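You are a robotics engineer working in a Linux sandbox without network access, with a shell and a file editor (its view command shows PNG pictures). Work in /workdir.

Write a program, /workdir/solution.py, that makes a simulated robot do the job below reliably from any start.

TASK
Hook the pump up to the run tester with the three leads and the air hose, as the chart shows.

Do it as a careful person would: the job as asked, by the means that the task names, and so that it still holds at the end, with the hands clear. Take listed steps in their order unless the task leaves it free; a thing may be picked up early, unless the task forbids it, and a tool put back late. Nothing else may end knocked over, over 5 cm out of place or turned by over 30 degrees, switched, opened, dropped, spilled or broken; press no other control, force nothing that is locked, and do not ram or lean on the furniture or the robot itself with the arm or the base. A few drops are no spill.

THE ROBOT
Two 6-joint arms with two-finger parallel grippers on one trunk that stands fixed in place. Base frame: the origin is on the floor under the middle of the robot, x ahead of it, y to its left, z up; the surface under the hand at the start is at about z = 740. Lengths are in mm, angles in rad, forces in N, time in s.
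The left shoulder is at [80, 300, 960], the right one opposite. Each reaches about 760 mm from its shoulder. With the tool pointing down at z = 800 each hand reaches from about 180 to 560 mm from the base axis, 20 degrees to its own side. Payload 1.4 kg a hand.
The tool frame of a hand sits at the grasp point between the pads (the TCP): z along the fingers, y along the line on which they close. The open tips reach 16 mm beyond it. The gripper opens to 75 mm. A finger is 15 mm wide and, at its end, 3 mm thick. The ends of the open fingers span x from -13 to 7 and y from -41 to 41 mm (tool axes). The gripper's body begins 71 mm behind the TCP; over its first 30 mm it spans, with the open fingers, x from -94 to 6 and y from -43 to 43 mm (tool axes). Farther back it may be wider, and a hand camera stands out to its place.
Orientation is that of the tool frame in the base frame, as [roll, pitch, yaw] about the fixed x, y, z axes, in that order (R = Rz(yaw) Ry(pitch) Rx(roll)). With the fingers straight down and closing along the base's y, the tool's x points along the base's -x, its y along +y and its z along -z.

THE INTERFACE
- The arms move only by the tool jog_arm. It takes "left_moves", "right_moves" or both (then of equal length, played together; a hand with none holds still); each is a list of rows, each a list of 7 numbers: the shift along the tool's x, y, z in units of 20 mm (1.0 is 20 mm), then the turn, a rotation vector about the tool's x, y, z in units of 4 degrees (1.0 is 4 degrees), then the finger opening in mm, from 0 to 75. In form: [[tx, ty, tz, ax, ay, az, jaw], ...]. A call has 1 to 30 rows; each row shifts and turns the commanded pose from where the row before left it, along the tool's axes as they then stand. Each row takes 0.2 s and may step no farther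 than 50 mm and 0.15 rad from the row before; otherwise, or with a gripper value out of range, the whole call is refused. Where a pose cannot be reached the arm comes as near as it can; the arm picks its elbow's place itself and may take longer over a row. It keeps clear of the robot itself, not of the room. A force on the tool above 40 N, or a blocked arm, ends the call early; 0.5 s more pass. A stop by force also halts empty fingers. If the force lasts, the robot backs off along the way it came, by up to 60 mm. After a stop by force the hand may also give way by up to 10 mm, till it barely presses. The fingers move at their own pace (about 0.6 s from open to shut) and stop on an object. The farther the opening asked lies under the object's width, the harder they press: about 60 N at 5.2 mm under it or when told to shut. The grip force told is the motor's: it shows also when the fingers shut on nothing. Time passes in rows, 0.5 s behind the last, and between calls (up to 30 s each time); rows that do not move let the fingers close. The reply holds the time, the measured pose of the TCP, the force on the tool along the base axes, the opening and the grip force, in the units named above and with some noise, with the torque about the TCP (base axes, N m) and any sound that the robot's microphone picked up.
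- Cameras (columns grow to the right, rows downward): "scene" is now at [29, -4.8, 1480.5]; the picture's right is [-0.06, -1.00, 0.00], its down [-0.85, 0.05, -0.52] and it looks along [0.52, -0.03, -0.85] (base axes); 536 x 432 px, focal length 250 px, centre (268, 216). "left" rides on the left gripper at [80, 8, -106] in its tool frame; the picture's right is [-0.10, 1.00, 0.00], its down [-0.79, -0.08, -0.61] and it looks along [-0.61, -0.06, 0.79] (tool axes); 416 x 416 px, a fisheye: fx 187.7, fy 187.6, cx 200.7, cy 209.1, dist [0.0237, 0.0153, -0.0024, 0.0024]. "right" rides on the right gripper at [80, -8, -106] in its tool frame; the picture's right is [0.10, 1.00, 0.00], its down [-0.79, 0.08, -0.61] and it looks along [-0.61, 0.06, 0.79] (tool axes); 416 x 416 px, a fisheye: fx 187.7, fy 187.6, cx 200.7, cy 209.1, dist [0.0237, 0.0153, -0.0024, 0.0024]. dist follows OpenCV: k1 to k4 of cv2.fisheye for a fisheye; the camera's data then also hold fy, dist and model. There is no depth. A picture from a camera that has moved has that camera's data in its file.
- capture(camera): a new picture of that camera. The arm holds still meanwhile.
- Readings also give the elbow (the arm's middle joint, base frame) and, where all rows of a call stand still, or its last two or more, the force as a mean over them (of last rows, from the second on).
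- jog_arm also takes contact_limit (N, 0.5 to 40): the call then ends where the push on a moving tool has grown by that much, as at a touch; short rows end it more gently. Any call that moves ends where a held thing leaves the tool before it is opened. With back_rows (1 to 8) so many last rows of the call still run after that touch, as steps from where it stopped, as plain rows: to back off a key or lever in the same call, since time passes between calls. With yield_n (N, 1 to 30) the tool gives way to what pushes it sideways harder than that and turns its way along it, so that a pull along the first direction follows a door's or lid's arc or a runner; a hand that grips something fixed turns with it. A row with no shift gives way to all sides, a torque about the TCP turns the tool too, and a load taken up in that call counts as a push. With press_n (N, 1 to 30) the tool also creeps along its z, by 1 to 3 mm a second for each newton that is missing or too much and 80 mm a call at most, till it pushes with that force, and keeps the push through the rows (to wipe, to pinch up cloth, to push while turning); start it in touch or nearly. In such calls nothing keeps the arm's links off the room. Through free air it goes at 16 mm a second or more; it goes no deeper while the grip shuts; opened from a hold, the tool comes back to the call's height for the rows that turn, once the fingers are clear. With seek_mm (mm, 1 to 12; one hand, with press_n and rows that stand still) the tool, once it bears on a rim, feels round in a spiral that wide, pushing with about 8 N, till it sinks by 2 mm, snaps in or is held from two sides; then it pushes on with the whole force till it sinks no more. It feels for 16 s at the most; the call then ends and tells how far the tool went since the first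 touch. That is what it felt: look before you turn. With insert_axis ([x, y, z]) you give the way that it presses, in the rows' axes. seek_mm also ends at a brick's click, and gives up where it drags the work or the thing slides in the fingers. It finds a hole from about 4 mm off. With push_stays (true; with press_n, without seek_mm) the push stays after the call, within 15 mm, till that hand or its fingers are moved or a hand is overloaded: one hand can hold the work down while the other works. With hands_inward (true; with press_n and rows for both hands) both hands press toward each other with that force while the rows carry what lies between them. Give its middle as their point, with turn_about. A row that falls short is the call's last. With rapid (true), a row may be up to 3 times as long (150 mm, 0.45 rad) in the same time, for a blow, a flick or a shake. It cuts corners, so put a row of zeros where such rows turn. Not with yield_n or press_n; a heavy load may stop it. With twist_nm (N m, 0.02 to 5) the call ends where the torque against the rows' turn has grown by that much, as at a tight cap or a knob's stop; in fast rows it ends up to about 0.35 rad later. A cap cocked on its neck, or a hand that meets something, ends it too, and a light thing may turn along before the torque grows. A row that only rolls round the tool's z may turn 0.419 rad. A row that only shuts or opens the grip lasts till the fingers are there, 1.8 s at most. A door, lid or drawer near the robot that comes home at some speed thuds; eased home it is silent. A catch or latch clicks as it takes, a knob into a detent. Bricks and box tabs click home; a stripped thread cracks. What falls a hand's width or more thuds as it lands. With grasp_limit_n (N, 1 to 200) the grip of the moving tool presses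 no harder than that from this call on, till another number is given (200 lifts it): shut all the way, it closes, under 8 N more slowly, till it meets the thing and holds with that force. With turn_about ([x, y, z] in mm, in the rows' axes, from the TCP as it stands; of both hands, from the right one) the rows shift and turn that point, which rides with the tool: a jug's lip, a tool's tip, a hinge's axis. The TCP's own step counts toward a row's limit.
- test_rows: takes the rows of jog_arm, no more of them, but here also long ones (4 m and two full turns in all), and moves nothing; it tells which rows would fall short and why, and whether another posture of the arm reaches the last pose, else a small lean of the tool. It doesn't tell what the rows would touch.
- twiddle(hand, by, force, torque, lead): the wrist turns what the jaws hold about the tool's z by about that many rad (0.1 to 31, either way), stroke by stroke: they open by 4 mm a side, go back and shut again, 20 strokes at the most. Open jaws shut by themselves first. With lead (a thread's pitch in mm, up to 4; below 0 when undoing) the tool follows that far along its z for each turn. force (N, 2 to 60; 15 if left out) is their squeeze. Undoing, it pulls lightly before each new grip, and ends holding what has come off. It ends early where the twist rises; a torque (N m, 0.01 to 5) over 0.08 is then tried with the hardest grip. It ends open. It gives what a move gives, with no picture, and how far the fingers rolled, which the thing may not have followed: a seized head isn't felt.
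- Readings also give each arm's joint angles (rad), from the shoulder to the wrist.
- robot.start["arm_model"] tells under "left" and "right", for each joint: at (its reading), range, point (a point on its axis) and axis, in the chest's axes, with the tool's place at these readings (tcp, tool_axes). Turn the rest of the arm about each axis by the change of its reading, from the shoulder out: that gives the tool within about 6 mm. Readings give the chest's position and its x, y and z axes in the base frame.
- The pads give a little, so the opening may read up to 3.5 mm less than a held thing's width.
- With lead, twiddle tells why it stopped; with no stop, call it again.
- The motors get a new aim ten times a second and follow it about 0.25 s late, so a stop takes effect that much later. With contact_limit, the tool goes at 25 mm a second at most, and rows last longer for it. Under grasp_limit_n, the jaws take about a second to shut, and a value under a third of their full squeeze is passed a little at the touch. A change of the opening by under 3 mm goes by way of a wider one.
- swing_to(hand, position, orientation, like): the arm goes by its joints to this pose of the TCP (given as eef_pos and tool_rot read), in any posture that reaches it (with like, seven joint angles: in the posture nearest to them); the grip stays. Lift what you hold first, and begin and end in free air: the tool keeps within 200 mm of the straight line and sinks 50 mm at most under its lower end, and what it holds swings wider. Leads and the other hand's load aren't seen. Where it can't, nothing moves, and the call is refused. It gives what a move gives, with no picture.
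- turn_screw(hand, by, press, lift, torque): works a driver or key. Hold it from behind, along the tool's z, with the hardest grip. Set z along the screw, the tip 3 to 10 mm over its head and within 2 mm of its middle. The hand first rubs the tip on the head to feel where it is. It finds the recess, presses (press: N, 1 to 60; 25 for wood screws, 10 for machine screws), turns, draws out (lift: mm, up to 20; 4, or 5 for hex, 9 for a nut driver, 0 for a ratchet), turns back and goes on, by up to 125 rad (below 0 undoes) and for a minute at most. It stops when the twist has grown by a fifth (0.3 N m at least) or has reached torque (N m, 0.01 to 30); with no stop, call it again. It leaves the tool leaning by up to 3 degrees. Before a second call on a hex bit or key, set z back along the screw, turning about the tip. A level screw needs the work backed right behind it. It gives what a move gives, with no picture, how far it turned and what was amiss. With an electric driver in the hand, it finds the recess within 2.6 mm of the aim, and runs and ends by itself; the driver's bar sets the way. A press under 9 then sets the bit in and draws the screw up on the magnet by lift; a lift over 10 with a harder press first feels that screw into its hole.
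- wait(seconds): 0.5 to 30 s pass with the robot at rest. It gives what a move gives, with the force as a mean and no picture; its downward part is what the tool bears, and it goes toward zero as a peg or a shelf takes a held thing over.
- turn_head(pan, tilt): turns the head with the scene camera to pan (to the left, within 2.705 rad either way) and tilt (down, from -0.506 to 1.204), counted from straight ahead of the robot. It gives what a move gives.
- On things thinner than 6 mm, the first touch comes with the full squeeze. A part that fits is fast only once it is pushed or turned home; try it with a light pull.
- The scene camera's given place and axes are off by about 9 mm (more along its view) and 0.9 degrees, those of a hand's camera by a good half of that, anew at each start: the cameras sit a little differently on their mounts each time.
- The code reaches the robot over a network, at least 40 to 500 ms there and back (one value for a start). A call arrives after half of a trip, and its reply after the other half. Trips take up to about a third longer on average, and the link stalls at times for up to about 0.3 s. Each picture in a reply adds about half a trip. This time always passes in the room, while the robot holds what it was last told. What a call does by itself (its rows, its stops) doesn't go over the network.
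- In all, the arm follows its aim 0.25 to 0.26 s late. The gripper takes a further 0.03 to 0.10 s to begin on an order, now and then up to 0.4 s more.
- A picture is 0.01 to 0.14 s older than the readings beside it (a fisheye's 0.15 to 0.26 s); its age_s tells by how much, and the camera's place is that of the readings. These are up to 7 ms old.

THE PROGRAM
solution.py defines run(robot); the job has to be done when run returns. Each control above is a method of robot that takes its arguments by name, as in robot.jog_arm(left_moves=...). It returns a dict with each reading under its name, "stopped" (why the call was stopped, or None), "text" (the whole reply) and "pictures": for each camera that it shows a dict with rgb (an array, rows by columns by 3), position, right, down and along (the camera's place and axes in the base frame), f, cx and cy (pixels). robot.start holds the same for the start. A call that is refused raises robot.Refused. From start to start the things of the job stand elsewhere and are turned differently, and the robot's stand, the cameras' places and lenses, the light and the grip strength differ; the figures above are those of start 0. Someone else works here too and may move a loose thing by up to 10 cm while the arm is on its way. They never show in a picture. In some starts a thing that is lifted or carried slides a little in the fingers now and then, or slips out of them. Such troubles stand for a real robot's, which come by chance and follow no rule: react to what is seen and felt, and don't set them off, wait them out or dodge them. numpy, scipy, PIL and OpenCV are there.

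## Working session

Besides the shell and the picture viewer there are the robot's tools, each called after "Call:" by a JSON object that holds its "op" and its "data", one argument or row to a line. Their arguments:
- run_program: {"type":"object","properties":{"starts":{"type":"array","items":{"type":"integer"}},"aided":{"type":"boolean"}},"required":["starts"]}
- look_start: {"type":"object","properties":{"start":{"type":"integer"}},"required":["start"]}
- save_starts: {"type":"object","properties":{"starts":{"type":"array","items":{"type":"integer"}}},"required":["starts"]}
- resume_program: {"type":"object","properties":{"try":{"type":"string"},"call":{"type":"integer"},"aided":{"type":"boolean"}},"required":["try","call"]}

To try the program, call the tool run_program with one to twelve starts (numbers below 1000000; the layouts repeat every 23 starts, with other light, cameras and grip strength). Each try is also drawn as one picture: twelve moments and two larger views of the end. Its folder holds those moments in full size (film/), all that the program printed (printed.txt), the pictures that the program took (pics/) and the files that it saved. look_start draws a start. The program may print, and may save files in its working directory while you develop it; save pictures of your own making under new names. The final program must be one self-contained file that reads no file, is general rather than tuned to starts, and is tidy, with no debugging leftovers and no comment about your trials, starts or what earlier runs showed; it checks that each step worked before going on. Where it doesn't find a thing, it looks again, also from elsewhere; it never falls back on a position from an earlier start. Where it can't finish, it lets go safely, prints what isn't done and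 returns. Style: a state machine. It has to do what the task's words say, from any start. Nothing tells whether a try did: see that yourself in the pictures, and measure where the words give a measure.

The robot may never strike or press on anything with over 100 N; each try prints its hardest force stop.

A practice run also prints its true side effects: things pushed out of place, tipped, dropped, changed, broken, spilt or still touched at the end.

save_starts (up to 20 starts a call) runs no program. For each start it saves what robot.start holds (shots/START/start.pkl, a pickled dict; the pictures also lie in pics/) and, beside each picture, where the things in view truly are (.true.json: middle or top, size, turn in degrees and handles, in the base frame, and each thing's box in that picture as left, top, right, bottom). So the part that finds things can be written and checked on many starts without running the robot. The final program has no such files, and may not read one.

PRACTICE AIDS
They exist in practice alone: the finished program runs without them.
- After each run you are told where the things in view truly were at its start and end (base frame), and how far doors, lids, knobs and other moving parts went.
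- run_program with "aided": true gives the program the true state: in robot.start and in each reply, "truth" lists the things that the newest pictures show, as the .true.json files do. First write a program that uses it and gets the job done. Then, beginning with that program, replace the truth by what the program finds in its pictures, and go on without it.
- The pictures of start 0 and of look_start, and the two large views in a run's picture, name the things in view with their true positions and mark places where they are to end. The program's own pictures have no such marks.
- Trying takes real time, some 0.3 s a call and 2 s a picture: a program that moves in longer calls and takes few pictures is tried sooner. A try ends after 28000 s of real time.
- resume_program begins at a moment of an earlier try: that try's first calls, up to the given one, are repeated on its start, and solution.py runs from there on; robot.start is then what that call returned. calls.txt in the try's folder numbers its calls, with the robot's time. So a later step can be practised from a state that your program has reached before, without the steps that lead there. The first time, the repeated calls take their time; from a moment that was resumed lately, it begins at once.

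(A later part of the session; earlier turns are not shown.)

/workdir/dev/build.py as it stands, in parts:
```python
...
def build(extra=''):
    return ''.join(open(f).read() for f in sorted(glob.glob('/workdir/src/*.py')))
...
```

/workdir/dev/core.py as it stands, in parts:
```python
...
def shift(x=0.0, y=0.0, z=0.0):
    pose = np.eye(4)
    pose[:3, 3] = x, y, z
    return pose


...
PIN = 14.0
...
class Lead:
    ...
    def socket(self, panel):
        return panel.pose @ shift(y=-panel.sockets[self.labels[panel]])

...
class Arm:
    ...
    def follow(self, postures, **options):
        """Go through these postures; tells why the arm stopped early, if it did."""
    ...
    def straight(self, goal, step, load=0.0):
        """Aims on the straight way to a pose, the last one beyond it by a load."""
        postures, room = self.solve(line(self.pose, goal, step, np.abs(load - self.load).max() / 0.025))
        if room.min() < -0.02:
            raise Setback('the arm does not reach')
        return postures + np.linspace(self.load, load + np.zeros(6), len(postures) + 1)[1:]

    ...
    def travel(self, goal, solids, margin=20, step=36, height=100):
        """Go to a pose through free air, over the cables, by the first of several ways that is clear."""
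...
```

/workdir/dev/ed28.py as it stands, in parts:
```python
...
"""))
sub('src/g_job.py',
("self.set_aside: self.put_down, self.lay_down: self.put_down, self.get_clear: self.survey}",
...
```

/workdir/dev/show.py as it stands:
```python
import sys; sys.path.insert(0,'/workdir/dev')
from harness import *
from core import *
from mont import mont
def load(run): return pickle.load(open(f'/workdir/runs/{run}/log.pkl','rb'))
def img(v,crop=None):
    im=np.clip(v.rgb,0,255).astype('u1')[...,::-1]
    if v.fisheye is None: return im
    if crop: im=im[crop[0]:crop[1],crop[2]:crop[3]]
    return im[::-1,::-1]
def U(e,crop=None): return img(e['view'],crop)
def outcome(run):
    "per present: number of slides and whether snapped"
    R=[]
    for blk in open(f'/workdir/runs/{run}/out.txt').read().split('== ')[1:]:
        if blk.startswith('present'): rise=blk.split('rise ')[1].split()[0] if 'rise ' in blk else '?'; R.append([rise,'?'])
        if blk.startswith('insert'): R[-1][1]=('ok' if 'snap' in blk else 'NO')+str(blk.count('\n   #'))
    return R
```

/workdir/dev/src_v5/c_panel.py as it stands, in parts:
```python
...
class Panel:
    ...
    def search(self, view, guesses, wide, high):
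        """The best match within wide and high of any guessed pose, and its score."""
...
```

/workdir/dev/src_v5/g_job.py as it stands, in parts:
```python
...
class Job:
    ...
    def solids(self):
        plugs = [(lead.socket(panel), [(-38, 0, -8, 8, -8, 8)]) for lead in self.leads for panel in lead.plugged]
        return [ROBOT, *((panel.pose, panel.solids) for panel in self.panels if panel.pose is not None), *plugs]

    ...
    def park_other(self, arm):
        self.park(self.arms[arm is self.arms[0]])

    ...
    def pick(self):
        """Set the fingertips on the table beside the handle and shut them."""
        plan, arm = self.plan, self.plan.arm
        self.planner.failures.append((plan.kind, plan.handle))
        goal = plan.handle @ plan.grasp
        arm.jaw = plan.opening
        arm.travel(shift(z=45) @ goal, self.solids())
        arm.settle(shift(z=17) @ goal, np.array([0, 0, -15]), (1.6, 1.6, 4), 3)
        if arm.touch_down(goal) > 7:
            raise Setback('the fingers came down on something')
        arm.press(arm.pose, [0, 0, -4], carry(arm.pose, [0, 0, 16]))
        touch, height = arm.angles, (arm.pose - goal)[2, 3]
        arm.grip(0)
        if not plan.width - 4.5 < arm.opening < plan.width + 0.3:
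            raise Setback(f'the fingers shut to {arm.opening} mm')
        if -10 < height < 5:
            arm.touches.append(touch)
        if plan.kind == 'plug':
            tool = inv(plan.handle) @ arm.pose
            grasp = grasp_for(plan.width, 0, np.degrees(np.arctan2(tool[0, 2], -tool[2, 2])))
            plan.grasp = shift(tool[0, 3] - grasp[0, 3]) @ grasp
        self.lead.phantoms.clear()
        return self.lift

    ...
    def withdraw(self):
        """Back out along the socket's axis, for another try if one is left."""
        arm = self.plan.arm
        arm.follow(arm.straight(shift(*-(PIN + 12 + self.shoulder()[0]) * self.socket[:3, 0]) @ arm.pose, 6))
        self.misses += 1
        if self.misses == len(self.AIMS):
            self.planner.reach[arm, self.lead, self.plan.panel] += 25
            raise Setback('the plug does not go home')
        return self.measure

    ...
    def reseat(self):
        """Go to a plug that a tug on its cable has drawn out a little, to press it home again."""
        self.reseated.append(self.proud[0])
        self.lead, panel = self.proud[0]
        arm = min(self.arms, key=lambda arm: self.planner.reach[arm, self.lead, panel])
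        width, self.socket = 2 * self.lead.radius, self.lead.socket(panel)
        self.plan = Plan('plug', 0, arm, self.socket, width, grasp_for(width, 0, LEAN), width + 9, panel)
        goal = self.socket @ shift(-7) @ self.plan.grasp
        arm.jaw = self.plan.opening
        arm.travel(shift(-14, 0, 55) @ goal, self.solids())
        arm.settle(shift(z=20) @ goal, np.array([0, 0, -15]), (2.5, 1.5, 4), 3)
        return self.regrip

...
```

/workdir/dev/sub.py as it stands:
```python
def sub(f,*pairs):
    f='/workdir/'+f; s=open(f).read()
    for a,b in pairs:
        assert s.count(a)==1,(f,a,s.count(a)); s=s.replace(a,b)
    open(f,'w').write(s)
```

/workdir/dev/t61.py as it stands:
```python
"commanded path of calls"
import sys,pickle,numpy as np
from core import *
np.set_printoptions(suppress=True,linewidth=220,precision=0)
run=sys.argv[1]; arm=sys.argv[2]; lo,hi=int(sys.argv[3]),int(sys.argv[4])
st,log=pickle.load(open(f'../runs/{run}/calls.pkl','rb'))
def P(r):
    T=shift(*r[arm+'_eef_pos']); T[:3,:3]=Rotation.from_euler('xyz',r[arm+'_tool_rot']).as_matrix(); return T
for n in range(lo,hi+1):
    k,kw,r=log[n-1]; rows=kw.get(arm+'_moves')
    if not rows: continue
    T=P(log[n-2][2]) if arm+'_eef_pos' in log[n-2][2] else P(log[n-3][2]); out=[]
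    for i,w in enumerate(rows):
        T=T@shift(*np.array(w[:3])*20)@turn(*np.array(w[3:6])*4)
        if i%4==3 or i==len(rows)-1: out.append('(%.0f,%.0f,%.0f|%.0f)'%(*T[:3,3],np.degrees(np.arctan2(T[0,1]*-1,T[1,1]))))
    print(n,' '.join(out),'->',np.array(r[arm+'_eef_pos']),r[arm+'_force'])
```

```bash
cd /workdir && awk '/^== survey #308/,/^== lift/' runs/029_start30/out.txt | cut -c1-330; awk '/^== survey #464/,/^== get_clear/' runs/029_start40/out.txt | cut -c1-330;  awk '/^== survey #265/,/^== get_clear/' runs/029_start40/out.txt | cut -c1-330; awk '/^== survey #101/,/^== lift/' runs/029_start28/out.txt | cut -c1-330
```

```text
== survey #308 t=860 real=1871 red lead
  aim blue lead [325.3 -79.0 746.5 | 55.0 0.0 0.0] right
== inspect #310 t=866 real=1886 blue lead
  plan plug right cost 9 plug [316.1 -81.3 746.5 | 54.0 0.0 0.0] open 28.0 lean 49 gx -24.1 -> NEUTRAL
   true d [ 3.   4.  -0.5] z 746.0 yaw -36.0 tilt 90
== pick #312 t=878 real=1901 blue lead
   came [ 1.9 -2.  -1.3]
   came [-0.4 -0.1 -0. ]
   < 316 jog_arm {'contact_limit': 7} ['stopped in row 6 (right hand): the force on the tool passed its limit at 40 N (the readings are from after the stop); the commanded pose is now the measured one']
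  touch [-0.3 -0.4  2.8] [0.1 0.2 0.3]
  pressed [-1.  -0.7  2. ]
  grip (0,) 10.7 50.8 [-1.  -1.2  2. ] [-0.3, -0.2, 4.4]
  opening 10.7 grasp [-25.6 0.0 9.3 | 180.0 48.6 180.0]
== lift #318 t=892 real=1917 blue lead
== survey #464 t=1587 real=3118 purple lead
== search #467 t=1596 real=3135 purple lead
== fish #481 t=1646 real=3195 purple lead
  plan pull right cost 138 plug [381.0 -10.6 742.0 | 59.8 0.0 0.0] open 20 lean 25 gx -18.8 -> [282.0 -210.0 742.0 | 59.8 0.0 0.0]
== pick #483 t=1654 real=3206 purple lead
   came [0.1 0.8 1.1]
   < 486 jog_arm {'contact_limit': 7} ["stopped in row 8 (right hand): the force on the tool changed by as much as was asked; the commanded pose now lies on the row's line, as far along as the tool got"]
  touch [0.9 0.8 0.9] [ 0.1 -0.  -0.2]
  pressed [-0.3  0.   0.1]
  grip (0,) 1.8 53.4 [-2.1  0.7  0.2] [0.0, 0.4, 4.0]
  opening 1.8 grasp [-18.8 0.0 15.5 | 180.0 25.0 180.0]
== lift #488 t=1672 real=3227 purple lead
== lay_down #489 t=1674 real=3236 purple lead
   < 492 jog_arm {'contact_limit': 7} ['stopped in row 5 (right hand): the force on the tool passed its limit at 40 N (the readings are from after the stop); the commanded pose is now the measured one']
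  touch [1.5 0.3 0.2] [ 0.2 -0.5 -0.2]
== get_clear #492 t=1688 real=3284 purple lead
== survey #265 t=916 real=1848 air hose
  aim air hose [390.1 -95.7 748.0 | 70.0 0.0 0.0] right
== inspect #267 t=920 real=1864 air hose
  plan plug right cost 3 plug [395.7 -92.2 748.0 | 72.0 0.0 0.0] open 31 lean 49 gx -24.1 -> OUT
   true d [-10.   -1.4  -1. ] z 747.0 yaw -20.0 tilt 90
== pick #270 t=935 real=1879 air hose
   came [ 0.9 -2.1 -0.1]
   came [1.6 0.3 0.1]
   came [-0.9  0.3  0.8]
   < 275 jog_arm {'contact_limit': 7} ["stopped in row 7 (right hand): the force on the tool changed by as much as was asked; the commanded pose now lies on the row's line, as far along as the tool got"]
  touch [-1.2  0.4 -0.6] [-0.   0.1  0.1]
  pressed [-1.3 -0.4 -1.3]
  grip (0,) 13.8 53.8 [-0.4 -0.7 -1.4] [0.3, -0.6, 2.9]
  opening 13.8 grasp [-24.9 0.0 7.8 | 180.0 48.5 180.0]
== lift #277 t=957 real=1900 air hose
== bring #279 t=962 real=1911 air hose
   < 280 jog_arm {'contact_limit': 10} ['stopped in row 3 (right hand): the held thing left the tool; the commanded pose is now the measured one']
bring: stopped in row 3 (right hand): the held thing left the tool; the commanded pose is now the measured one
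== set_aside #280 t=965 real=1915 air hose
== get_clear #280 t=965 real=1915 air hose
== survey #101 t=285 real=532 blue lead
  aim purple lead [489.3 376.8 746.5 | -57.0 0.0 0.0] left
== inspect #103 t=289 real=541 purple lead
  plan plug left cost -8 plug [480.9 372.1 746.5 | -56.0 0.0 0.0] open 28.0 lean 49 gx -24.1 -> Z2
   true d [  9.8 -10.   -0.5] z 746.0 yaw 33.0 tilt 90
== pick #105 t=297 real=552 purple lead
   came [0.  1.5 0.1]
   < 108 jog_arm {'contact_limit': 7} ["stopped in row 9 (left hand): the force on the tool changed by as much as was asked; the commanded pose now lies on the row's line, as far along as the tool got"]
  touch [-1.8 -0.3 -0.1] [ 0.2 -0.3 -0.7]
  pressed [-2.7  0.3 -1. ]
  grip (0,) 10.7 58.8 [ 0.9  3.4 -1.3] [0.3, 0.1, 4.4]
  opening 10.7 grasp [-26.4 0.0 9.3 | 180.0 48.5 180.0]
== lift #110 t=314 real=571 purple lead
```

```bash
cd /workdir && ls runs/029_start31 | head -20; ls runs/029_start31/pics | head -5; sed -n '280,286p' runs/029_start31/calls.txt | cut -c1-300; cat runs/029_start31/printed.txt | head; grep -h "   <" runs/029_*/out.txt | sed -E 's/^   < [0-9]+ //; s/[0-9.]+/N/g; s/left|right/H/g' | cut -c1-150 | sort | uniq -c | sort -rn | head -20
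```

```text
calls.pkl
calls.txt
film
film.png
log.pkl
out.txt
pics
printed.txt
solution.py
000_left.json
000_left.png
000_right.json
000_right.png
000_scene.json
280 881.3 s jog_arm
281 882.6 s jog_arm
282 883.9 s jog_arm
283 885.8 s jog_arm
284 889.5 s jog_arm
285 892.1 s jog_arm
286 895.6 s jog_arm
real 2698 t 1214 calls 388 pics 63 plugged [2, 2, 2, 2] setbacks [0, 0, 0, 0] rounds 13
    401 jog_arm {'contact_limit': N} ["stopped in row N (H hand): the force on the tool changed by as much as was asked; the commanded pose now lies on the ro
     95 jog_arm {} ['heard: snap']
     14 jog_arm {} ['H hand out of reach, approached as far as the arm can: row N (row N: the arm would meet the other arm; short by N mm and N rad)']
     13 jog_arm {'contact_limit': N} ['H hand out of reach, approached as far as the arm can: row N (row N: the arm would meet the other arm; short by N mm an
      2 jog_arm {'contact_limit': N} ['stopped in row N (H hand): the force on the tool passed its limit at N N (the readings are from after the stop); the co
      2 jog_arm {'contact_limit': N} ["stopped in row N (H hand): the force on the tool changed by as much as was asked (hand on the other arm); the commanded
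      1 jog_arm {} ['stopped in row N (H hand): the held thing H the tool; the commanded pose is now the measured one']
      1 jog_arm {} ['stopped in row N (H hand): the force on the tool passed its limit at N N (the readings are from after the stop); the commanded pose is no
      1 jog_arm {} ['heard: snap', 'stopped in row N (H hand): the arm was blocked; the commanded pose is now the measured one']
      1 jog_arm {} ["H hand out of reach, approached as far as the arm can: row N (row N: the arm would meet the robot's body; short by N mm and N rad)"]
      1 jog_arm {'contact_limit': N} ['stopped in row N (H hand): the held thing H the tool; the commanded pose is now the measured one']
```

```bash
cd /workdir && python3 dev/brief.py 029_start33 029_start35 | cut -c1-200; cat dev/vw.py
```

```text
##### 029_start33
#58 purp move L77 (473,127,-108) l-20>(394,210,-60) o11
#75 blue move R76 (490,-109,58)>(422,70,60) o11
#93 blue plug R-5 (431,-72,71)>NEUTRAL o11 OK12
#118 blue move R38 (408,48,75) l25>(450,-70,0) o11
#136 blue plug L-7 (452,-68,-2)>U2 o11 OK15
#162 purp plug L-6 (392,206,-53)>Z2 o11 z1.0/p10 OK12
#187 purp move L78 (421,142,-103) l-20>(394,280,60) o11
#205 purp !! inspect: no plug of the purple lead lies here purple (361,327,107) R
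#216 SEARCH purp pull L96 (411,205,128) l-25>(310,105,128) o0 !! lay_down: the cable is caught PUT_DOWN
#235 purp move L53 (383,274,108) l0>(394,140,60) o11
#250 purp plug R-3 (380,142,76)>START o11 OK12
#273 red move L41 (345,259,-122) l0>(450,315,30) o11
#293 red plug L-8 (453,285,-1)>U1 o11 miss0(-4,2,-4) miss0(-2,1,-3) miss0(-4,2,-4) miss0(-7,2,-7) miss0(-12,1,-10) OK15
#371 red plug L2 (394,326,39)>LINE o11 OK15
#396 hose move R229 (363,-13,96) l25>(394,175,60) !! pick: the fingers came down on something
#408 SEARCH hose plug R254 (361,-11,97)>FLOW !! pick: the fingers shut to 26.7 mm
#424 hose move R275 (347,3,113) l25>(394,175,60) !! pick: the fingers came down on something
#436 hose move R76 (377,-53,120) l25>(394,175,60) !! pick: the fingers shut to 9.4 mm
#450 hose pull R287 (382,-46,88) l0>(310,-175,88) !! pick: the fingers came down on something
#461 hose plug R308 (344,0,120)>FLOW !! pick: the fingers shut to 27.7 mm
#474 hose pull L290 (384,-91,109) l-25>(310,210,109) !! pick: the fingers came down on something
#484 hose move L319 (346,0,115) l0>(394,175,60) !! pick: the fingers came down on something
#494 hose pull R214 (220,76,90) l0>(282,-280,90) !! pick: the fingers shut to 0.0 mm
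#507 hose pull R218 (213,118,91) l0>(310,-315,91) !! pick: the fingers shut to 0.1 mm <out of reach>
#520 hose pull L110 (416,-134,104) l-25>(282,245,104) !! pick: the fingers came down on something
#531 hose pull L120 (427,-185,105) l-49>(310,315,105) o4
#550 hose move L39 (308,395,131) l-20>(394,455,60) o15
#566 hose plug L-2 (386,444,102)>OUT o14 OK15
#592 hose move L134 (364,33,-88) l25>(422,-175,-30) o14 !! lay_down: the cable is caught PUT_DOWN
#614 hose move R47 (404,-159,-76) l25>(450,-210,0) o14
#630 hose plug R-6 (435,-219,-61)>FLOW o14 OK15
#654 VERIFY !! All eight plugs are home. !! real 4438 t 2226 calls 661 pics 110 plugged [2, 2, 2, 2] setbacks [0, 0, 2, 12] rounds 32
##### 029_start35
#58 hose move R109 (488,-126,117) l-20>(478,-350,30) o15
#75 purp move L49 (563,383,-77) l25>(422,245,-30) !! pick: the fingers came down on something
#87 purp move L87 (563,385,-77) l25>(422,245,-30) !! pick: the fingers came down on something
#99 purp pull L110 (546,452,106) l0>(394,280,106) o1
#116 purp plug L-7 (632,411,-1)>Z2 o11 REGRIP miss0(-2,0,-2) miss0(-2,2,-5) miss0(-5,3,-8) z-3.0/p-8 miss0(-10,1,-8) OK15
#195 purp plug R-2 (426,242,37)>START o11 !! bring: the cable is caught aside(422,140,60) !! lay_down: the cable is caught PUT_DOWN
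#218 purp plug R-2 (440,173,37)>START o11 OK0
#245 hose plug R-5 (474,-222,76)>FLOW o14 OK15
#272 hose pull R161 (430,-144,46) l25>(422,0,46) !! pick: the fingers shut to 1.9 mm
#285 hose move R46 (477,-324,11) l25>(450,70,0) o13
#302 hose pull R111 (360,31,68) l25>(282,-210,68) !! pick: the fingers shut to 0.0 mm
#316 hose pull L220 (350,23,64) l-25>(282,-210,64) !! pick: the fingers shut to 0.0 mm
#328 hose plug L-7 (329,-55,-64)>OUT !! pick: the fingers shut to 4.6 mm
#341 red move L45 (376,337,-124) l20>(394,280,60) o11
#363 red move L34 (319,384,126) l0>(394,420,30) o11
#383 red plug L-9 (385,419,32)>U1 o10 OK12
#407 red plug R-3 (297,261,83)>LINE o11 OK12
#432 blue plug R-4 (419,-34,81)>NEUTRAL o11 OK12
#456 blue move R75 (375,-26,80)>(394,210,60) o11
#473 blue move L52 (407,212,75) l25>(422,245,30) o11
#491 blue plug L37 (416,250,49)>U2 o11 OK15
#514 hose pull L95 (330,-29,54) l0>(338,-140,54) o3
#534 hose move R42 (361,-99,51) l25>(422,-105,-30) o15
#552 hose move R40 (426,-97,34) l25>(422,-245,-60) o14
#569 hose pull L97 (349,-230,158) l-49>(366,-70,158) !! pick: the fingers shut to 0.1 mm
#583 hose pull L113 (319,-187,120) l-25>(338,-35,120) o5
#601 hose !! inspect: no plug of the air hose lies here hose (386,7,-145) R
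#607 hose plug L-7 (407,-151,-48)>OUT o14 miss0(-4,3,-3) miss0(-4,0,-7) miss0(-3,2,-2) None !! measure: the plug does not show between the fingers aside(394,-210,-60)
#664 hose move R33 (397,-185,-52) l20>(394,-245,-60) o14
#682 hose plug L-7 (395,-246,-23)>OUT !! pick: the fingers came down on something
#693 hose move R34 (388,-241,-27) l0>(422,-210,-60) o14
#709 hose plug L-7 (417,-207,-45)>OUT o13 OK22
#738 VERIFY !! All eight plugs are home. !! real 4518 t 2362 calls 745 pics 110 plugged [2, 2, 2, 2] setbacks [0, 0, 4, 8] rounds 33
"vw.py run n1 n2 ... : ortho views with detections"
import sys; sys.path.insert(0,'/workdir/dev')
from show import *
def setup(e):
    v=e['view']; v.rgb=v.rgb.astype('f4'); v.free=v.free.astype('f4')
    P=make_panels()
    for p,q in zip(P,e['panels']): p.pose=q
    leads=make_leads(*P)
    for l,pl in zip(leads,e['plugged']): l.plugged={P[i] for i in pl}
    sol=[(p.pose,p.solids) for p in P]+[(l.socket(p),[(-38,0,-8,8,-8,8)]) for l in leads for p in l.plugged]
    return v,P,leads,sol,[l for l in leads if l.name==e['lead']][0]
def ortho(e,c,R=150,res=0.75,say=True,lead=None):
    v,P,leads,sol,own=setup(e); lead=leads[lead] if lead is not None else own
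    g=Ground(v,np.subtract(c,300),np.add(c,300),leads,sol); D=g.plugs(lead)
    x,y=np.mgrid[c[0]+R:c[0]-R:-res,c[1]+R:c[1]-R:-res]
    im=v.sample(v.rgb,np.stack([x,y,0*x+747],-1),cv2.INTER_CUBIC)*g.balance
    im=(255*(np.clip(im,0,255)/255)**0.8).astype('u1')[...,::-1].copy()
    px=lambda p:(int((c[1]+R-p[1])/res),int((c[0]+R-p[0])/res))
    for s,p in D:
        a,b=carry(p,[[16,0,0],[28,0,0]]); cv2.arrowedLine(im,px(a),px(b),(255,255,255),1,tipLength=0.4); cv2.putText(im,'%.2f'%s,px(b),0,0.4,(255,255,255))
    for s,p in D[:2]:
        for q in g.trail(lead,p): cv2.circle(im,px(q[:2,3]),1,(0,0,255),-1)
    if say: print(e['n'],e['tag'],e['who'],'eye',v.pose[:3,3].round(),[(round(s,2),pstr(p)) for s,p in D])
    return im
if __name__=='__main__':
    ims=[];labs=[]
    for a in sys.argv[1:]:
        if '_start' in a: L=load(a); continue
        f=a.split(','); e=min(L,key=lambda e:abs(e['n']-int(f[0])-0.1))
        if len(f)==1:
            im=U(e)
            if e['who']=='scene': im=cv2.resize(im[130:338,160:368],None,fx=2,fy=2,interpolation=cv2.INTER_CUBIC)
            ims.append(cv2.resize(im,(400,400)))
        else:
            R=int(f[3]) if len(f)>3 else 150; ims.append(ortho(e,(float(f[1]),float(f[2])),R,R/200))
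        labs.append(f"{e['n']} {e['tag']} {e['who']}")
    mont(ims,3,'/workdir/v/a.png',1,labs)
```

```bash
cd /workdir/dev && grep -n -A3 "== inspect #39[0-9]\|== inspect #4[2-6][0-9]" ../runs/029_start33/out.txt | grep -E "plan|true" | cut -c1-170; python3 vw.py 029_start33 397,370,-30,130 401,370,-30,130 428,370,-30,130 440,370,-30,130 454,370,-30,130 497,300,50,150 | cut -c1-200
```

```text
417-  plan move right cost 229 plug [363.1 -13.6 748.0 | 96.0 0.0 0.0] open 30 lean 25 gx -18.8 -> [394.0 175.0 748.0 | 60.0 0.0 0.0]
418-   true d [ 9.6 -1.5  0. ] z 748.0 yaw 16.0 tilt 89
445-  plan move right cost 275 plug [347.7 3.0 748.0 | 113.0 0.0 0.0] open 30 lean 25 gx -18.8 -> [394.0 175.0 748.0 | 60.0 0.0 0.0]
446-   true d [ 6.6 -5.   0. ] z 748.0 yaw 19.0 tilt 89
458-  plan move right cost 76 plug [377.3 -53.9 748.0 | 120.0 0.0 0.0] open 30 lean 25 gx -18.8 -> [394.0 175.0 748.0 | 60.0 0.0 0.0]
459-   true d [-3.3 44.3  0. ] z 748.0 yaw 11.0 tilt 88
473-  plan pull right cost 287 plug [382.4 -46.0 743.5 | 88.1 0.0 0.0] open 23.0 lean 0 gx -12.0 -> [310.0 -175.0 743.5 | 88.1 0.0 0.0]
474-   true d [-4.  37.   4.5] z 748.0 yaw 5.0 tilt 86
485-  plan plug right cost 308 plug [344.6 0.4 748.0 | 120.0 0.0 0.0] open 31 lean 49 gx -24.1 -> FLOW
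486-   true d [ 6.4 -5.  -1. ] z 747.0 yaw 32.0 tilt 90
398 survey scene eye [  20.   11. 1484.] [(np.float64(0.59), '[365.1 74.0 746.5 | 155.0 0.0 0.0]')]
402 inspect right eye [369. -14. 914.] [(np.float64(0.75), '[363.1 -13.6 748.0 | 96.0 0.0 0.0]')]
428 inspect right eye [388. -65. 914.] [(np.float64(0.8), '[347.2 4.0 748.0 | 111.0 0.0 0.0]'), (np.float64(0.71), '[373.8 -6.4 748.0 | 94.0 0.0 0.0]'), (np.float64(0.65), '[221.6 6.3 748.0 | -86.0 0.
441 inspect right eye [393. -64. 914.] [(np.float64(0.78), '[367.0 -3.4 748.0 | 89.0 0.0 0.0]'), (np.float64(0.63), '[377.3 -53.9 748.0 | 120.0 0.0 0.0]'), (np.float64(0.54), '[220.8 17.6 748.0 | -92.
453 survey scene eye [  20.   11. 1484.] [(np.float64(0.93), '[342.2 -2.2 748.0 | 120.0 0.0 0.0]'), (np.float64(0.56), '[423.1 -259.1 748.0 | -99.0 0.0 0.0]'), (np.float64(0.56), '[404.0 -111.1 748.0 
496 survey scene eye [  20.   11. 1484.] [(np.float64(0.95), '[345.9 1.7 748.0 | 115.0 0.0 0.0]'), (np.float64(0.73), '[370.9 -6.1 748.0 | 113.0 0.0 0.0]'), (np.float64(0.52), '[378.4 -58.3 748.0 | 13
```

View /workdir/v/a.png

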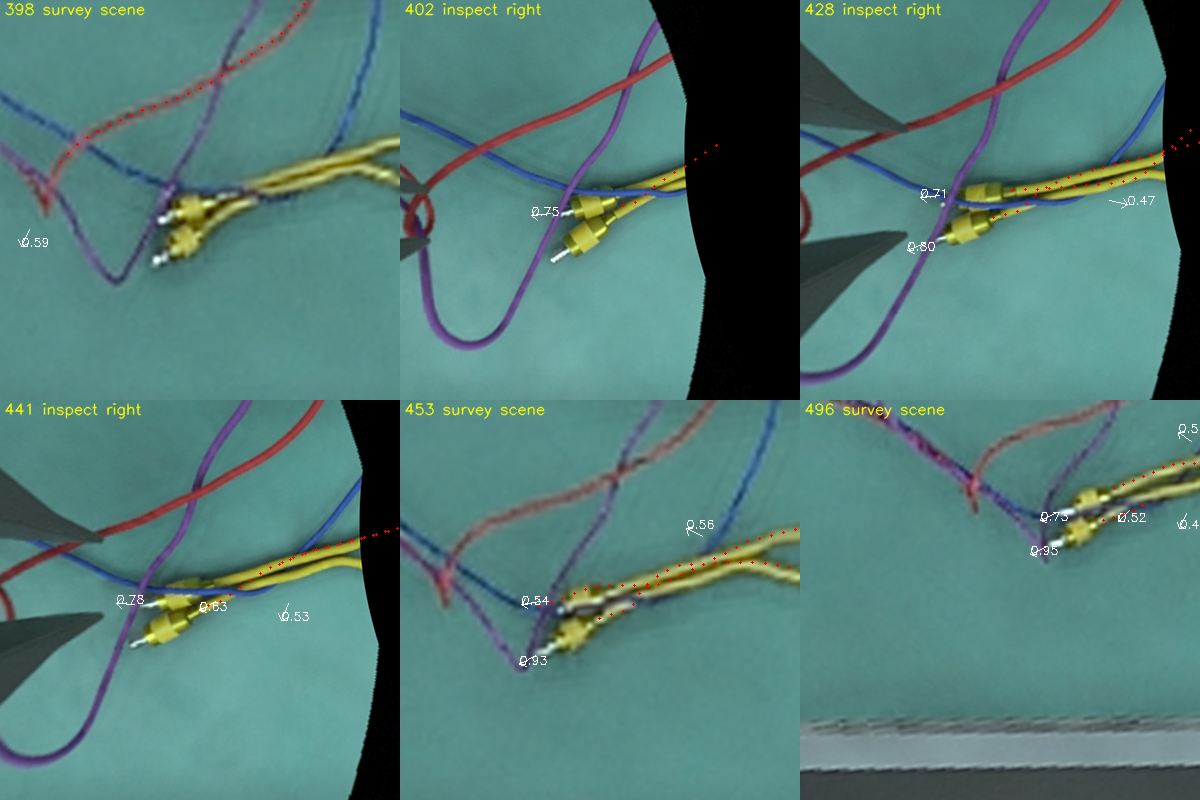

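```bash
cd /workdir/dev && cat > t70.py <<'E'
import pickle,glob,numpy as np,sys
from core import *
for f in sorted(glob.glob('../runs/0[12]*/calls.pkl')):
    try: st,log=pickle.load(open(f,'rb'))
    except Exception as e: continue
    P=[];first={};ev=[]
    for n,(k,kw,r) in enumerate(log):
        for t in (r.get('truth') or []) if isinstance(r,dict) else []:
            if 'pump' in t['name']: P.append(t.get('centre') or t.get('top'))
    if P:
        P=np.array(P,float); d=np.linalg.norm(P-P[0],axis=1).max()
        print(f.split('/')[2],len(P),'%.0f'%d,end=' | ')
    else: print(f.split('/')[2],'-',end=' | ')
E
python3 t70.py; echo; cat harness.py | head -50
```

```text
020_start4 - | 020_start5 - | 020_start6 - | 021_start4 - | 024_start0 - | 024_start10 - | 024_start11 - | 024_start13 - | 024_start19 - | 024_start2 - | 024_start3 - | 024_start5 - | 024_start6 - | 024_start7 - | 024_start8 - | 024_start9 - | 025_start10 - | 026_start1 - | 026_start8 - | 027_start10 - | 027_start14 - | 027_start15 - | 027_start16 - | 027_start18 - | 027_start20 - | 027_start21 - | 027_start22 - | 027_start5 - | 027_start7 - | 027_start8 - | 027_start9 - | 028_start15 - | 029_start25 - | 029_start27 - | 029_start28 - | 029_start30 - | 029_start31 - | 029_start33 - | 029_start35 - | 029_start36 - | 029_start38 - | 029_start40 - | 029_start42 - | 029_start43 - | 
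import os; os.environ['OPENBLAS_NUM_THREADS']='1'
import sys,pickle,warnings,time,traceback; warnings.simplefilter('ignore')
import numpy as np
np.set_printoptions(suppress=True,linewidth=220,precision=1)
def pstr(T):
    from scipy.spatial.transform import Rotation
    return f"[{T[0,3]:.1f} {T[1,3]:.1f} {T[2,3]:.1f} | {' '.join('%.1f'%a for a in Rotation.from_matrix(T[:3,:3]).as_euler('ZYX',degrees=True))}]"
class Spy:
    def __init__(s,robot):
        s.robot=robot; s.start=robot.start; s.Refused=robot.Refused; s.log=[]; s.n=0; s.truth={}; s.eat(robot.start); s.npic=0; s.t=0
    def eat(s,r):
        if r.get('truth'): s.truth=r['truth']
    def __getattr__(s,k):
        f=getattr(s.robot,k)
        def g(**kw):
            r=f(**kw); s.last=r; s.n+=1; s.eat(r); s.t=r.get('t',s.t)
            if k=='capture': s.npic+=1
            s.log.append((k,kw,{a:b for a,b in r.items() if a not in ('pictures','truth')}))
            extra=[l for l in r['text'].split('\n') if not l.startswith(('t:','left_','right_','chest','head','left joints allow','right joints allow','stops so far'))]
            if k!='capture' and (r['stopped'] or extra): print('   <',s.n,k,{a:b for a,b in kw.items() if 'moves' not in a},extra)
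            return r
        return g
def tri(spy,name):
    return [t for t in spy.truth if t['name']==name]
```

```bash
cd /workdir/dev && cat > t70.py <<'E'
import pickle,glob,numpy as np,sys
from core import *
for f in sorted(glob.glob('../runs/0[12]*/log.pkl')):
    try: L=pickle.load(open(f,'rb'))
    except Exception as e: continue
    P=[t.get('centre') for e in L if isinstance(e,dict) for t in (e.get('truth') or []) if 'pump' in t['name']]
    if P:
        P=np.array(P,float); d=np.linalg.norm(P-P[0],axis=1).max()
        print(f.split('/')[2].replace('_start','/'),'%.0f'%d,end=' | ')
E
python3 t70.py; ls ../runs | wc -l
```

```text
011/0 1 | 011/1 0 | 011/4 1 | 016/0 0 | 016/1 0 | 016/3 0 | 016/6 0 | 018/0 1 | 019/1 1 | 019/12 1 | 019/4 1 | 019/5 1 | 019/6 1 | 019/9 1 | 021/4 1 | 024/0 1 | 024/10 1 | 024/11 1 | 024/13 1 | 024/19 1 | 024/2 1 | 024/3 1 | 024/5 1 | 024/6 1 | 024/7 1185 | 024/8 1 | 024/9 0 | 025/10 0 | 026/1 1 | 026/8 1 | 027/10 1 | 027/14 1 | 027/15 1185 | 027/16 1 | 027/18 1 | 027/20 1 | 027/21 1 | 027/22 1 | 027/5 1 | 027/7 1 | 027/8 1 | 027/9 1 | 028/15 1 | 029/25 1 | 029/27 1 | 029/28 1 | 029/30 1 | 029/31 1 | 029/33 1 | 029/35 1 | 029/36 1 | 029/38 1 | 029/40 1 | 029/42 1 | 029/43 1 | 96
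```

```bash
cd /workdir/dev && cat > t71.py <<'E'
import pickle,glob,numpy as np,sys,re
np.set_printoptions(suppress=True,linewidth=220,precision=0)
for d in sorted(glob.glob('../runs/%s*'%sys.argv[1])):
    st,log=pickle.load(open(d+'/calls.pkl','rb'))
    tot=0
    for n,(k,kw,r) in enumerate(log):
        if k=='jog_arm' and kw.get('contact_limit')==10:
            tot+=1
            if r['stopped']:
                a='left' if 'left_moves' in kw else 'right'; p=log[n-1][2]
                if a+'_force' not in p: p=log[n-2][2]
                print(d[-7:],n+1,a[0],re.search(r'row \d+',r['stopped'])[0],'of',len(kw[a+'_moves']),np.array(p[a+'_eef_pos']),'->',np.array(r[a+'_eef_pos']),'F',np.array(p[a+'_force']),'->',np.array(r[a+'_force']),'o',r[a+'_opening'])
    print(d[-7:],'guarded calls',tot)
E
python3 t71.py 029 | head -120
```

```text
start25 guarded calls 53
start27 guarded calls 41
start28 158 l row 9 of 11 [441.  78. 778.] -> [393.  57. 795.] F [ 2. -1. -2.] -> [-2.  2. -0.] o 2.2
start28 159 l row 3 of 6 [393.  57. 795.] -> [392.  56. 792.] F [-2.  2. -0.] -> [0. 2. 0.] o 2.2
start28 guarded calls 48
start30 364 r row 6 of 13 [ 443. -223.  803.] -> [ 429. -205.  860.] F [-1. -1. -1.] -> [ 1.  1. -1.] o 10.9
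start30 365 r row 3 of 9 [ 429. -205.  860.] -> [ 413. -201.  856.] F [ 1.  1. -1.] -> [-0. -0. -0.] o 10.9
start30 guarded calls 56
start31 guarded calls 45
start33 232 l row 4 of 11 [423. 195. 782.] -> [428. 181. 792.] F [-1.  1. -2.] -> [-1.  1. -1.] o 0.2
start33 233 l row 2 of 9 [428. 181. 792.] -> [428. 179. 791.] F [-1.  1. -1.] -> [-1.  1. -0.] o 0.2
start33 607 l row 8 of 8 [ 318. -122.  795.] -> [ 402. -172.  771.] F [-1.  1. -0.] -> [ 0.  0. -1.] o 14.0
start33 608 l row 2 of 2 [ 402. -172.  771.] -> [ 399. -168.  771.] F [ 0.  0. -1.] -> [ 2. -2. -1.] o 14.0
start33 guarded calls 72
start35 209 r row 4 of 15 [399. 216. 806.] -> [410. 205. 855.] F [ 2.  1. -4.] -> [-1. -3. -4.] o 10.9
start35 210 r row 4 of 13 [410. 205. 855.] -> [421. 179. 858.] F [-1. -3. -4.] -> [0. 0. 0.] o 10.9
start35 211 r row 2 of 11 [421. 179. 858.] -> [424. 173. 856.] F [0. 0. 0.] -> [ 2.  3. -3.] o 10.9
start35 212 r row 2 of 14 [424. 173. 856.] -> [426. 170. 857.] F [ 2.  3. -3.] -> [ 0. -1. -1.] o 10.9
start35 213 r row 2 of 14 [426. 170. 857.] -> [425. 172. 858.] F [ 0. -1. -1.] -> [ 1. -0. -1.] o 10.9
start35 guarded calls 92
start36 296 l row 5 of 7 [335. 348. 788.] -> [363. 354. 761.] F [ 1. -2.  2.] -> [ 1. -0. -0.] o 10.6
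start36 313 l row 23 of 24 [408. 367. 806.] -> [449. 116. 833.] F [ 0. -0. -1.] -> [0. 0. 0.] o 11.1
start36 314 l row 3 of 5 [449. 116. 833.] -> [453. 116. 836.] F [0. 0. 0.] -> [ 3. -0. -0.] o 11.1
start36 315 l row 14 of 17 [453. 116. 836.] -> [377. 178. 857.] F [ 3. -0. -0.] -> [ 1.  2. -0.] o 11.1
start36 316 l row 3 of 5 [377. 178. 857.] -> [372. 181. 846.] F [ 1.  2. -0.] -> [ 0.  0. -1.] o 11.1
start36 guarded calls 73
start38 257 l row 6 of 7 [365. 355. 787.] -> [406. 323. 760.] F [ 2. -7.  1.] -> [1. 0. 1.] o 11.1
start38 guarded calls 87
start40 142 l row 2 of 4 [335. 163. 756.] -> [336. 164. 757.] F [ 1. -0.  4.] -> [ 0.  0. -1.] o 11.0
start40 280 r row 3 of 20 [ 368. -141.  804.] -> [ 370. -141.  840.] F [ 1.  0. -1.] -> [-0.  1.  0.] o 0.0
start40 425 l row 10 of 29 [339. 140. 778.] -> [363.  88. 791.] F [ 2. -0. -1.] -> [ 4. -2. -1.] o 2.9
start40 426 l row 3 of 22 [363.  88. 791.] -> [365.  84. 793.] F [ 4. -2. -1.] -> [2. 1. 1.] o 2.6
start40 guarded calls 74
start42 360 l row 7 of 11 [366.  19. 861.] -> [377.   6. 853.] F [ 0.  2. -0.] -> [ 2. -1. -1.] o 11.0
start42 361 l row 3 of 7 [377.   6. 853.] -> [379.   2. 856.] F [ 2. -1. -1.] -> [ 1.  0. -0.] o 11.0
start42 563 l row 3 of 19 [ 355. -134.  806.] -> [ 381. -120.  808.] F [ 1. -2. -0.] -> [-1.  2. -0.] o 10.9
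start42 611 r row 2 of 4 [412. 238. 762.] -> [414. 241. 767.] F [-0.  1.  2.] -> [-2. -2.  1.] o 11.0
start42 612 r row 1 of 4 [414. 241. 767.] -> [414. 238. 765.] F [-2. -2.  1.] -> [-1. -1.  1.] o 11.0
start42 guarded calls 94
start43 323 r row 3 of 4 [ 464. -422.  755.] -> [ 464. -419.  755.] F [0. 0. 4.] -> [-1.  0. -0.] o 11.6
start43 guarded calls 51
```

```bash
cd /workdir/dev && python3 t61.py 029_start36 left 311 320; python3 t61.py 029_start35 right 207 215;  python3 t61.py 029_start30 right 362 367; awk '/^== survey #300/,/^== get_clear/' ../runs/029_start36/out.txt | cut -c1-200
```

```text
311 (425,374,777|-33) -> [411. 367. 764.] [1.3, -0.9, -0.3]
312 (412,367,810|-33) -> [408. 367. 806.] [0.1, -0.4, -0.6]
313 (416,356,854|-32) (441,306,846|-26) (461,246,843|-20) (471,175,844|-13) (467,96,850|-6) (453,34,847|-2) -> [449. 116. 833.] [0.3, 0.5, 0.5]
314 (452,32,856|-2) (452,32,847|-2) -> [453. 116. 836.] [2.9, -0.5, -0.4]
315 (426,131,852|-15) (385,145,851|-36) (341,150,854|-57) (331,149,800|-62) (327,150,783|-62) -> [377. 178. 857.] [1.0, 2.3, -0.3]
316 (331,149,800|-62) (327,150,783|-62) -> [372. 181. 846.] [0.1, 0.4, -0.8]
317 (372,181,846|-53) -> [371. 180. 846.] [0.7, -0.3, -0.9]
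318 (371,181,785|-54) (371,181,770|-53) -> [379. 176. 780.] [1.3, 1.5, 2.2]
319 (375,177,765|-54) (372,179,750|-54) (369,180,739|-54) -> [389. 170. 758.] [2.7, -1.0, 4.9]
320 (389,170,758|-53) -> [393. 173. 759.] [0.8, 1.3, 6.9]
207 (407,238,805|39) -> [407. 221. 773.] [4.9, 4.3, -1.5]
208 (406,220,818|38) -> [399. 216. 806.] [2.3, 1.0, -4.1]
209 (409,196,866|35) (440,116,865|22) (454,30,862|9) (455,-13,852|3) -> [410. 205. 855.] [-0.9, -2.9, -3.5]
210 (429,155,866|28) (451,72,864|15) (456,-15,860|3) (456,-15,852|3) -> [421. 179. 858.] [0.0, 0.1, 0.0]
211 (442,114,865|22) (456,28,862|9) (456,-15,852|3) -> [424. 173. 856.] [1.7, 3.3, -3.2]
212 (416,127,865|41) (387,63,864|56) (367,32,826|62) (365,30,790|62) -> [426. 170. 857.] [0.5, -0.6, -1.1]
213 (416,127,865|41) (387,63,864|56) (367,32,826|62) (365,30,790|62) -> [425. 172. 858.] [0.9, -0.4, -0.9]
214 (425,172,858|32) -> [425. 172. 858.] [0.0, 0.3, -1.3]
215 (425,172,806|32) (426,172,779|32) -> [424. 169. 786.] [0.4, 0.1, 0.6]
362 (454,-220,773|-89) -> [ 444. -224.  758.] [0.1, -0.9, -1.1]
363 (444,-224,803|-89) -> [ 443. -223.  803.] [-0.8, -0.6, -0.9]
364 (426,-212,858|-84) (351,-177,857|-65) (332,-172,801|-61) (330,-172,783|-61) -> [ 429. -205.  860.] [1.2, 1.1, -0.7]
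365 (351,-177,857|-65) (332,-172,801|-61) (330,-172,783|-61) -> [ 413. -201.  856.] [-0.4, -0.2, -0.5]
366 (413,-201,856|-81) -> [ 412. -201.  856.] [-0.2, -0.3, -0.9]
367 (412,-201,799|-81) (412,-202,771|-81) -> [ 410. -201.  773.] [-0.1, -0.2, 1.5]
== survey #300 t=879 real=1969 purple lead
  aim purple lead [451.0 348.9 746.5 | -29.0 0.0 0.0] left
== inspect #302 t=882 real=1981 purple lead
  plan plug left cost -2 plug [448.9 347.0 746.5 | -31.0 0.0 0.0] open 28.0 lean 49 gx -24.1 -> START
   true d [ 5.4 -2.2 -0.5] z 746.0 yaw 60.0 tilt 90
== pick #304 t=892 real=1994 purple lead
   came [2.3 0.3 2.1]
   came [-0.7  1.5 -0.1]
   < 308 jog_arm {'contact_limit': 7} ["stopped in row 7 (left hand): the force on the tool changed by as much as was asked; the commanded pose now lies on the row's line, as far along as the tool got
  touch [-0.2  0.5  2.2] [0.1 0.  0.1]
  pressed [-0.7  0.5  1.4]
  grip (0,) 11.2 59.4 [-0.   1.7  1.4] [-1.0, 0.2, 3.8]
  opening 11.2 grasp [-25.0 0.0 9.3 | 180.0 48.5 180.0]
== lift #310 t=910 real=2033 purple lead
== bring #312 t=915 real=2052 purple lead
   < 313 jog_arm {'contact_limit': 10} ["stopped in row 23 (left hand): the force on the tool changed by as much as was asked; the commanded pose now lies on the row's line, as far along as the tool g
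   < 314 jog_arm {'contact_limit': 10} ["stopped in row 3 (left hand): the force on the tool changed by as much as was asked; the commanded pose now lies on the row's line, as far along as the tool go
bring: the cable is caught
== set_aside #314 t=934 real=2129 purple lead
  aside [394.0 35.0 746.5 | -60.0 0.0 0.0]
== lay_down #314 t=934 real=2129 purple lead
   < 315 jog_arm {'contact_limit': 10} ["stopped in row 14 (left hand): the force on the tool changed by as much as was asked; the commanded pose now lies on the row's line, as far along as the tool g
   < 316 jog_arm {'contact_limit': 10} ["stopped in row 3 (left hand): the force on the tool changed by as much as was asked; the commanded pose now lies on the row's line, as far along as the tool go
lay_down: the cable is caught
== put_down #316 t=945 real=2167 purple lead
  touch [19.9 -9.8  3.4] [-2.8 -5.3  2.2]
== get_clear #319 t=952 real=2202 purple lead
```

```bash
cd /workdir/dev && cat > ed29.py <<'E'
from sub import sub
sub('src/g_job.py',
("""        goal = plan.handle @ plan.grasp
        arm.jaw = plan.opening
        arm.travel(shift(z=45) @ goal, self.solids())
""","""        goal = plan.handle @ plan.grasp
        self.park_other(arm)
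        arm.jaw = plan.opening
        arm.travel(shift(z=45) @ goal, self.solids())
"""),
("""        arm = self.plan.arm
        arm.follow(arm.straight(shift(*-(PIN""","""        arm = self.plan.arm
        self.lead.plugged.discard(self.plan.panel)
        arm.follow(arm.straight(shift(*-(PIN"""),
("""        width, self.socket = 2 * self.lead.radius, self.lead.socket(panel)
""","""        width, self.socket, self.misses = 2 * self.lead.radius, self.lead.socket(panel), 0
"""))
E
python3 ed29.py && cd .. && python3 dev/build.py && cat > dev/final.sh <<'E'
#!/bin/bash
cd /workdir; python3 dev/build.py; cat src/*.py > solution.py; python3 -m py_compile solution.py && md5sum solution.py && wc solution.py
E
chmod +x dev/final.sh && dev/final.sh && cmp solution.py dev/core.py; python3 -m pyflakes solution.py 2>&1 | head; awk 'length>125' solution.py | wc -l
```

```text
69ef12b59207f78b2328c15583d1d829  solution.py
 1564  9018 82725 solution.py
python3.13: No module named pyflakes
0
```

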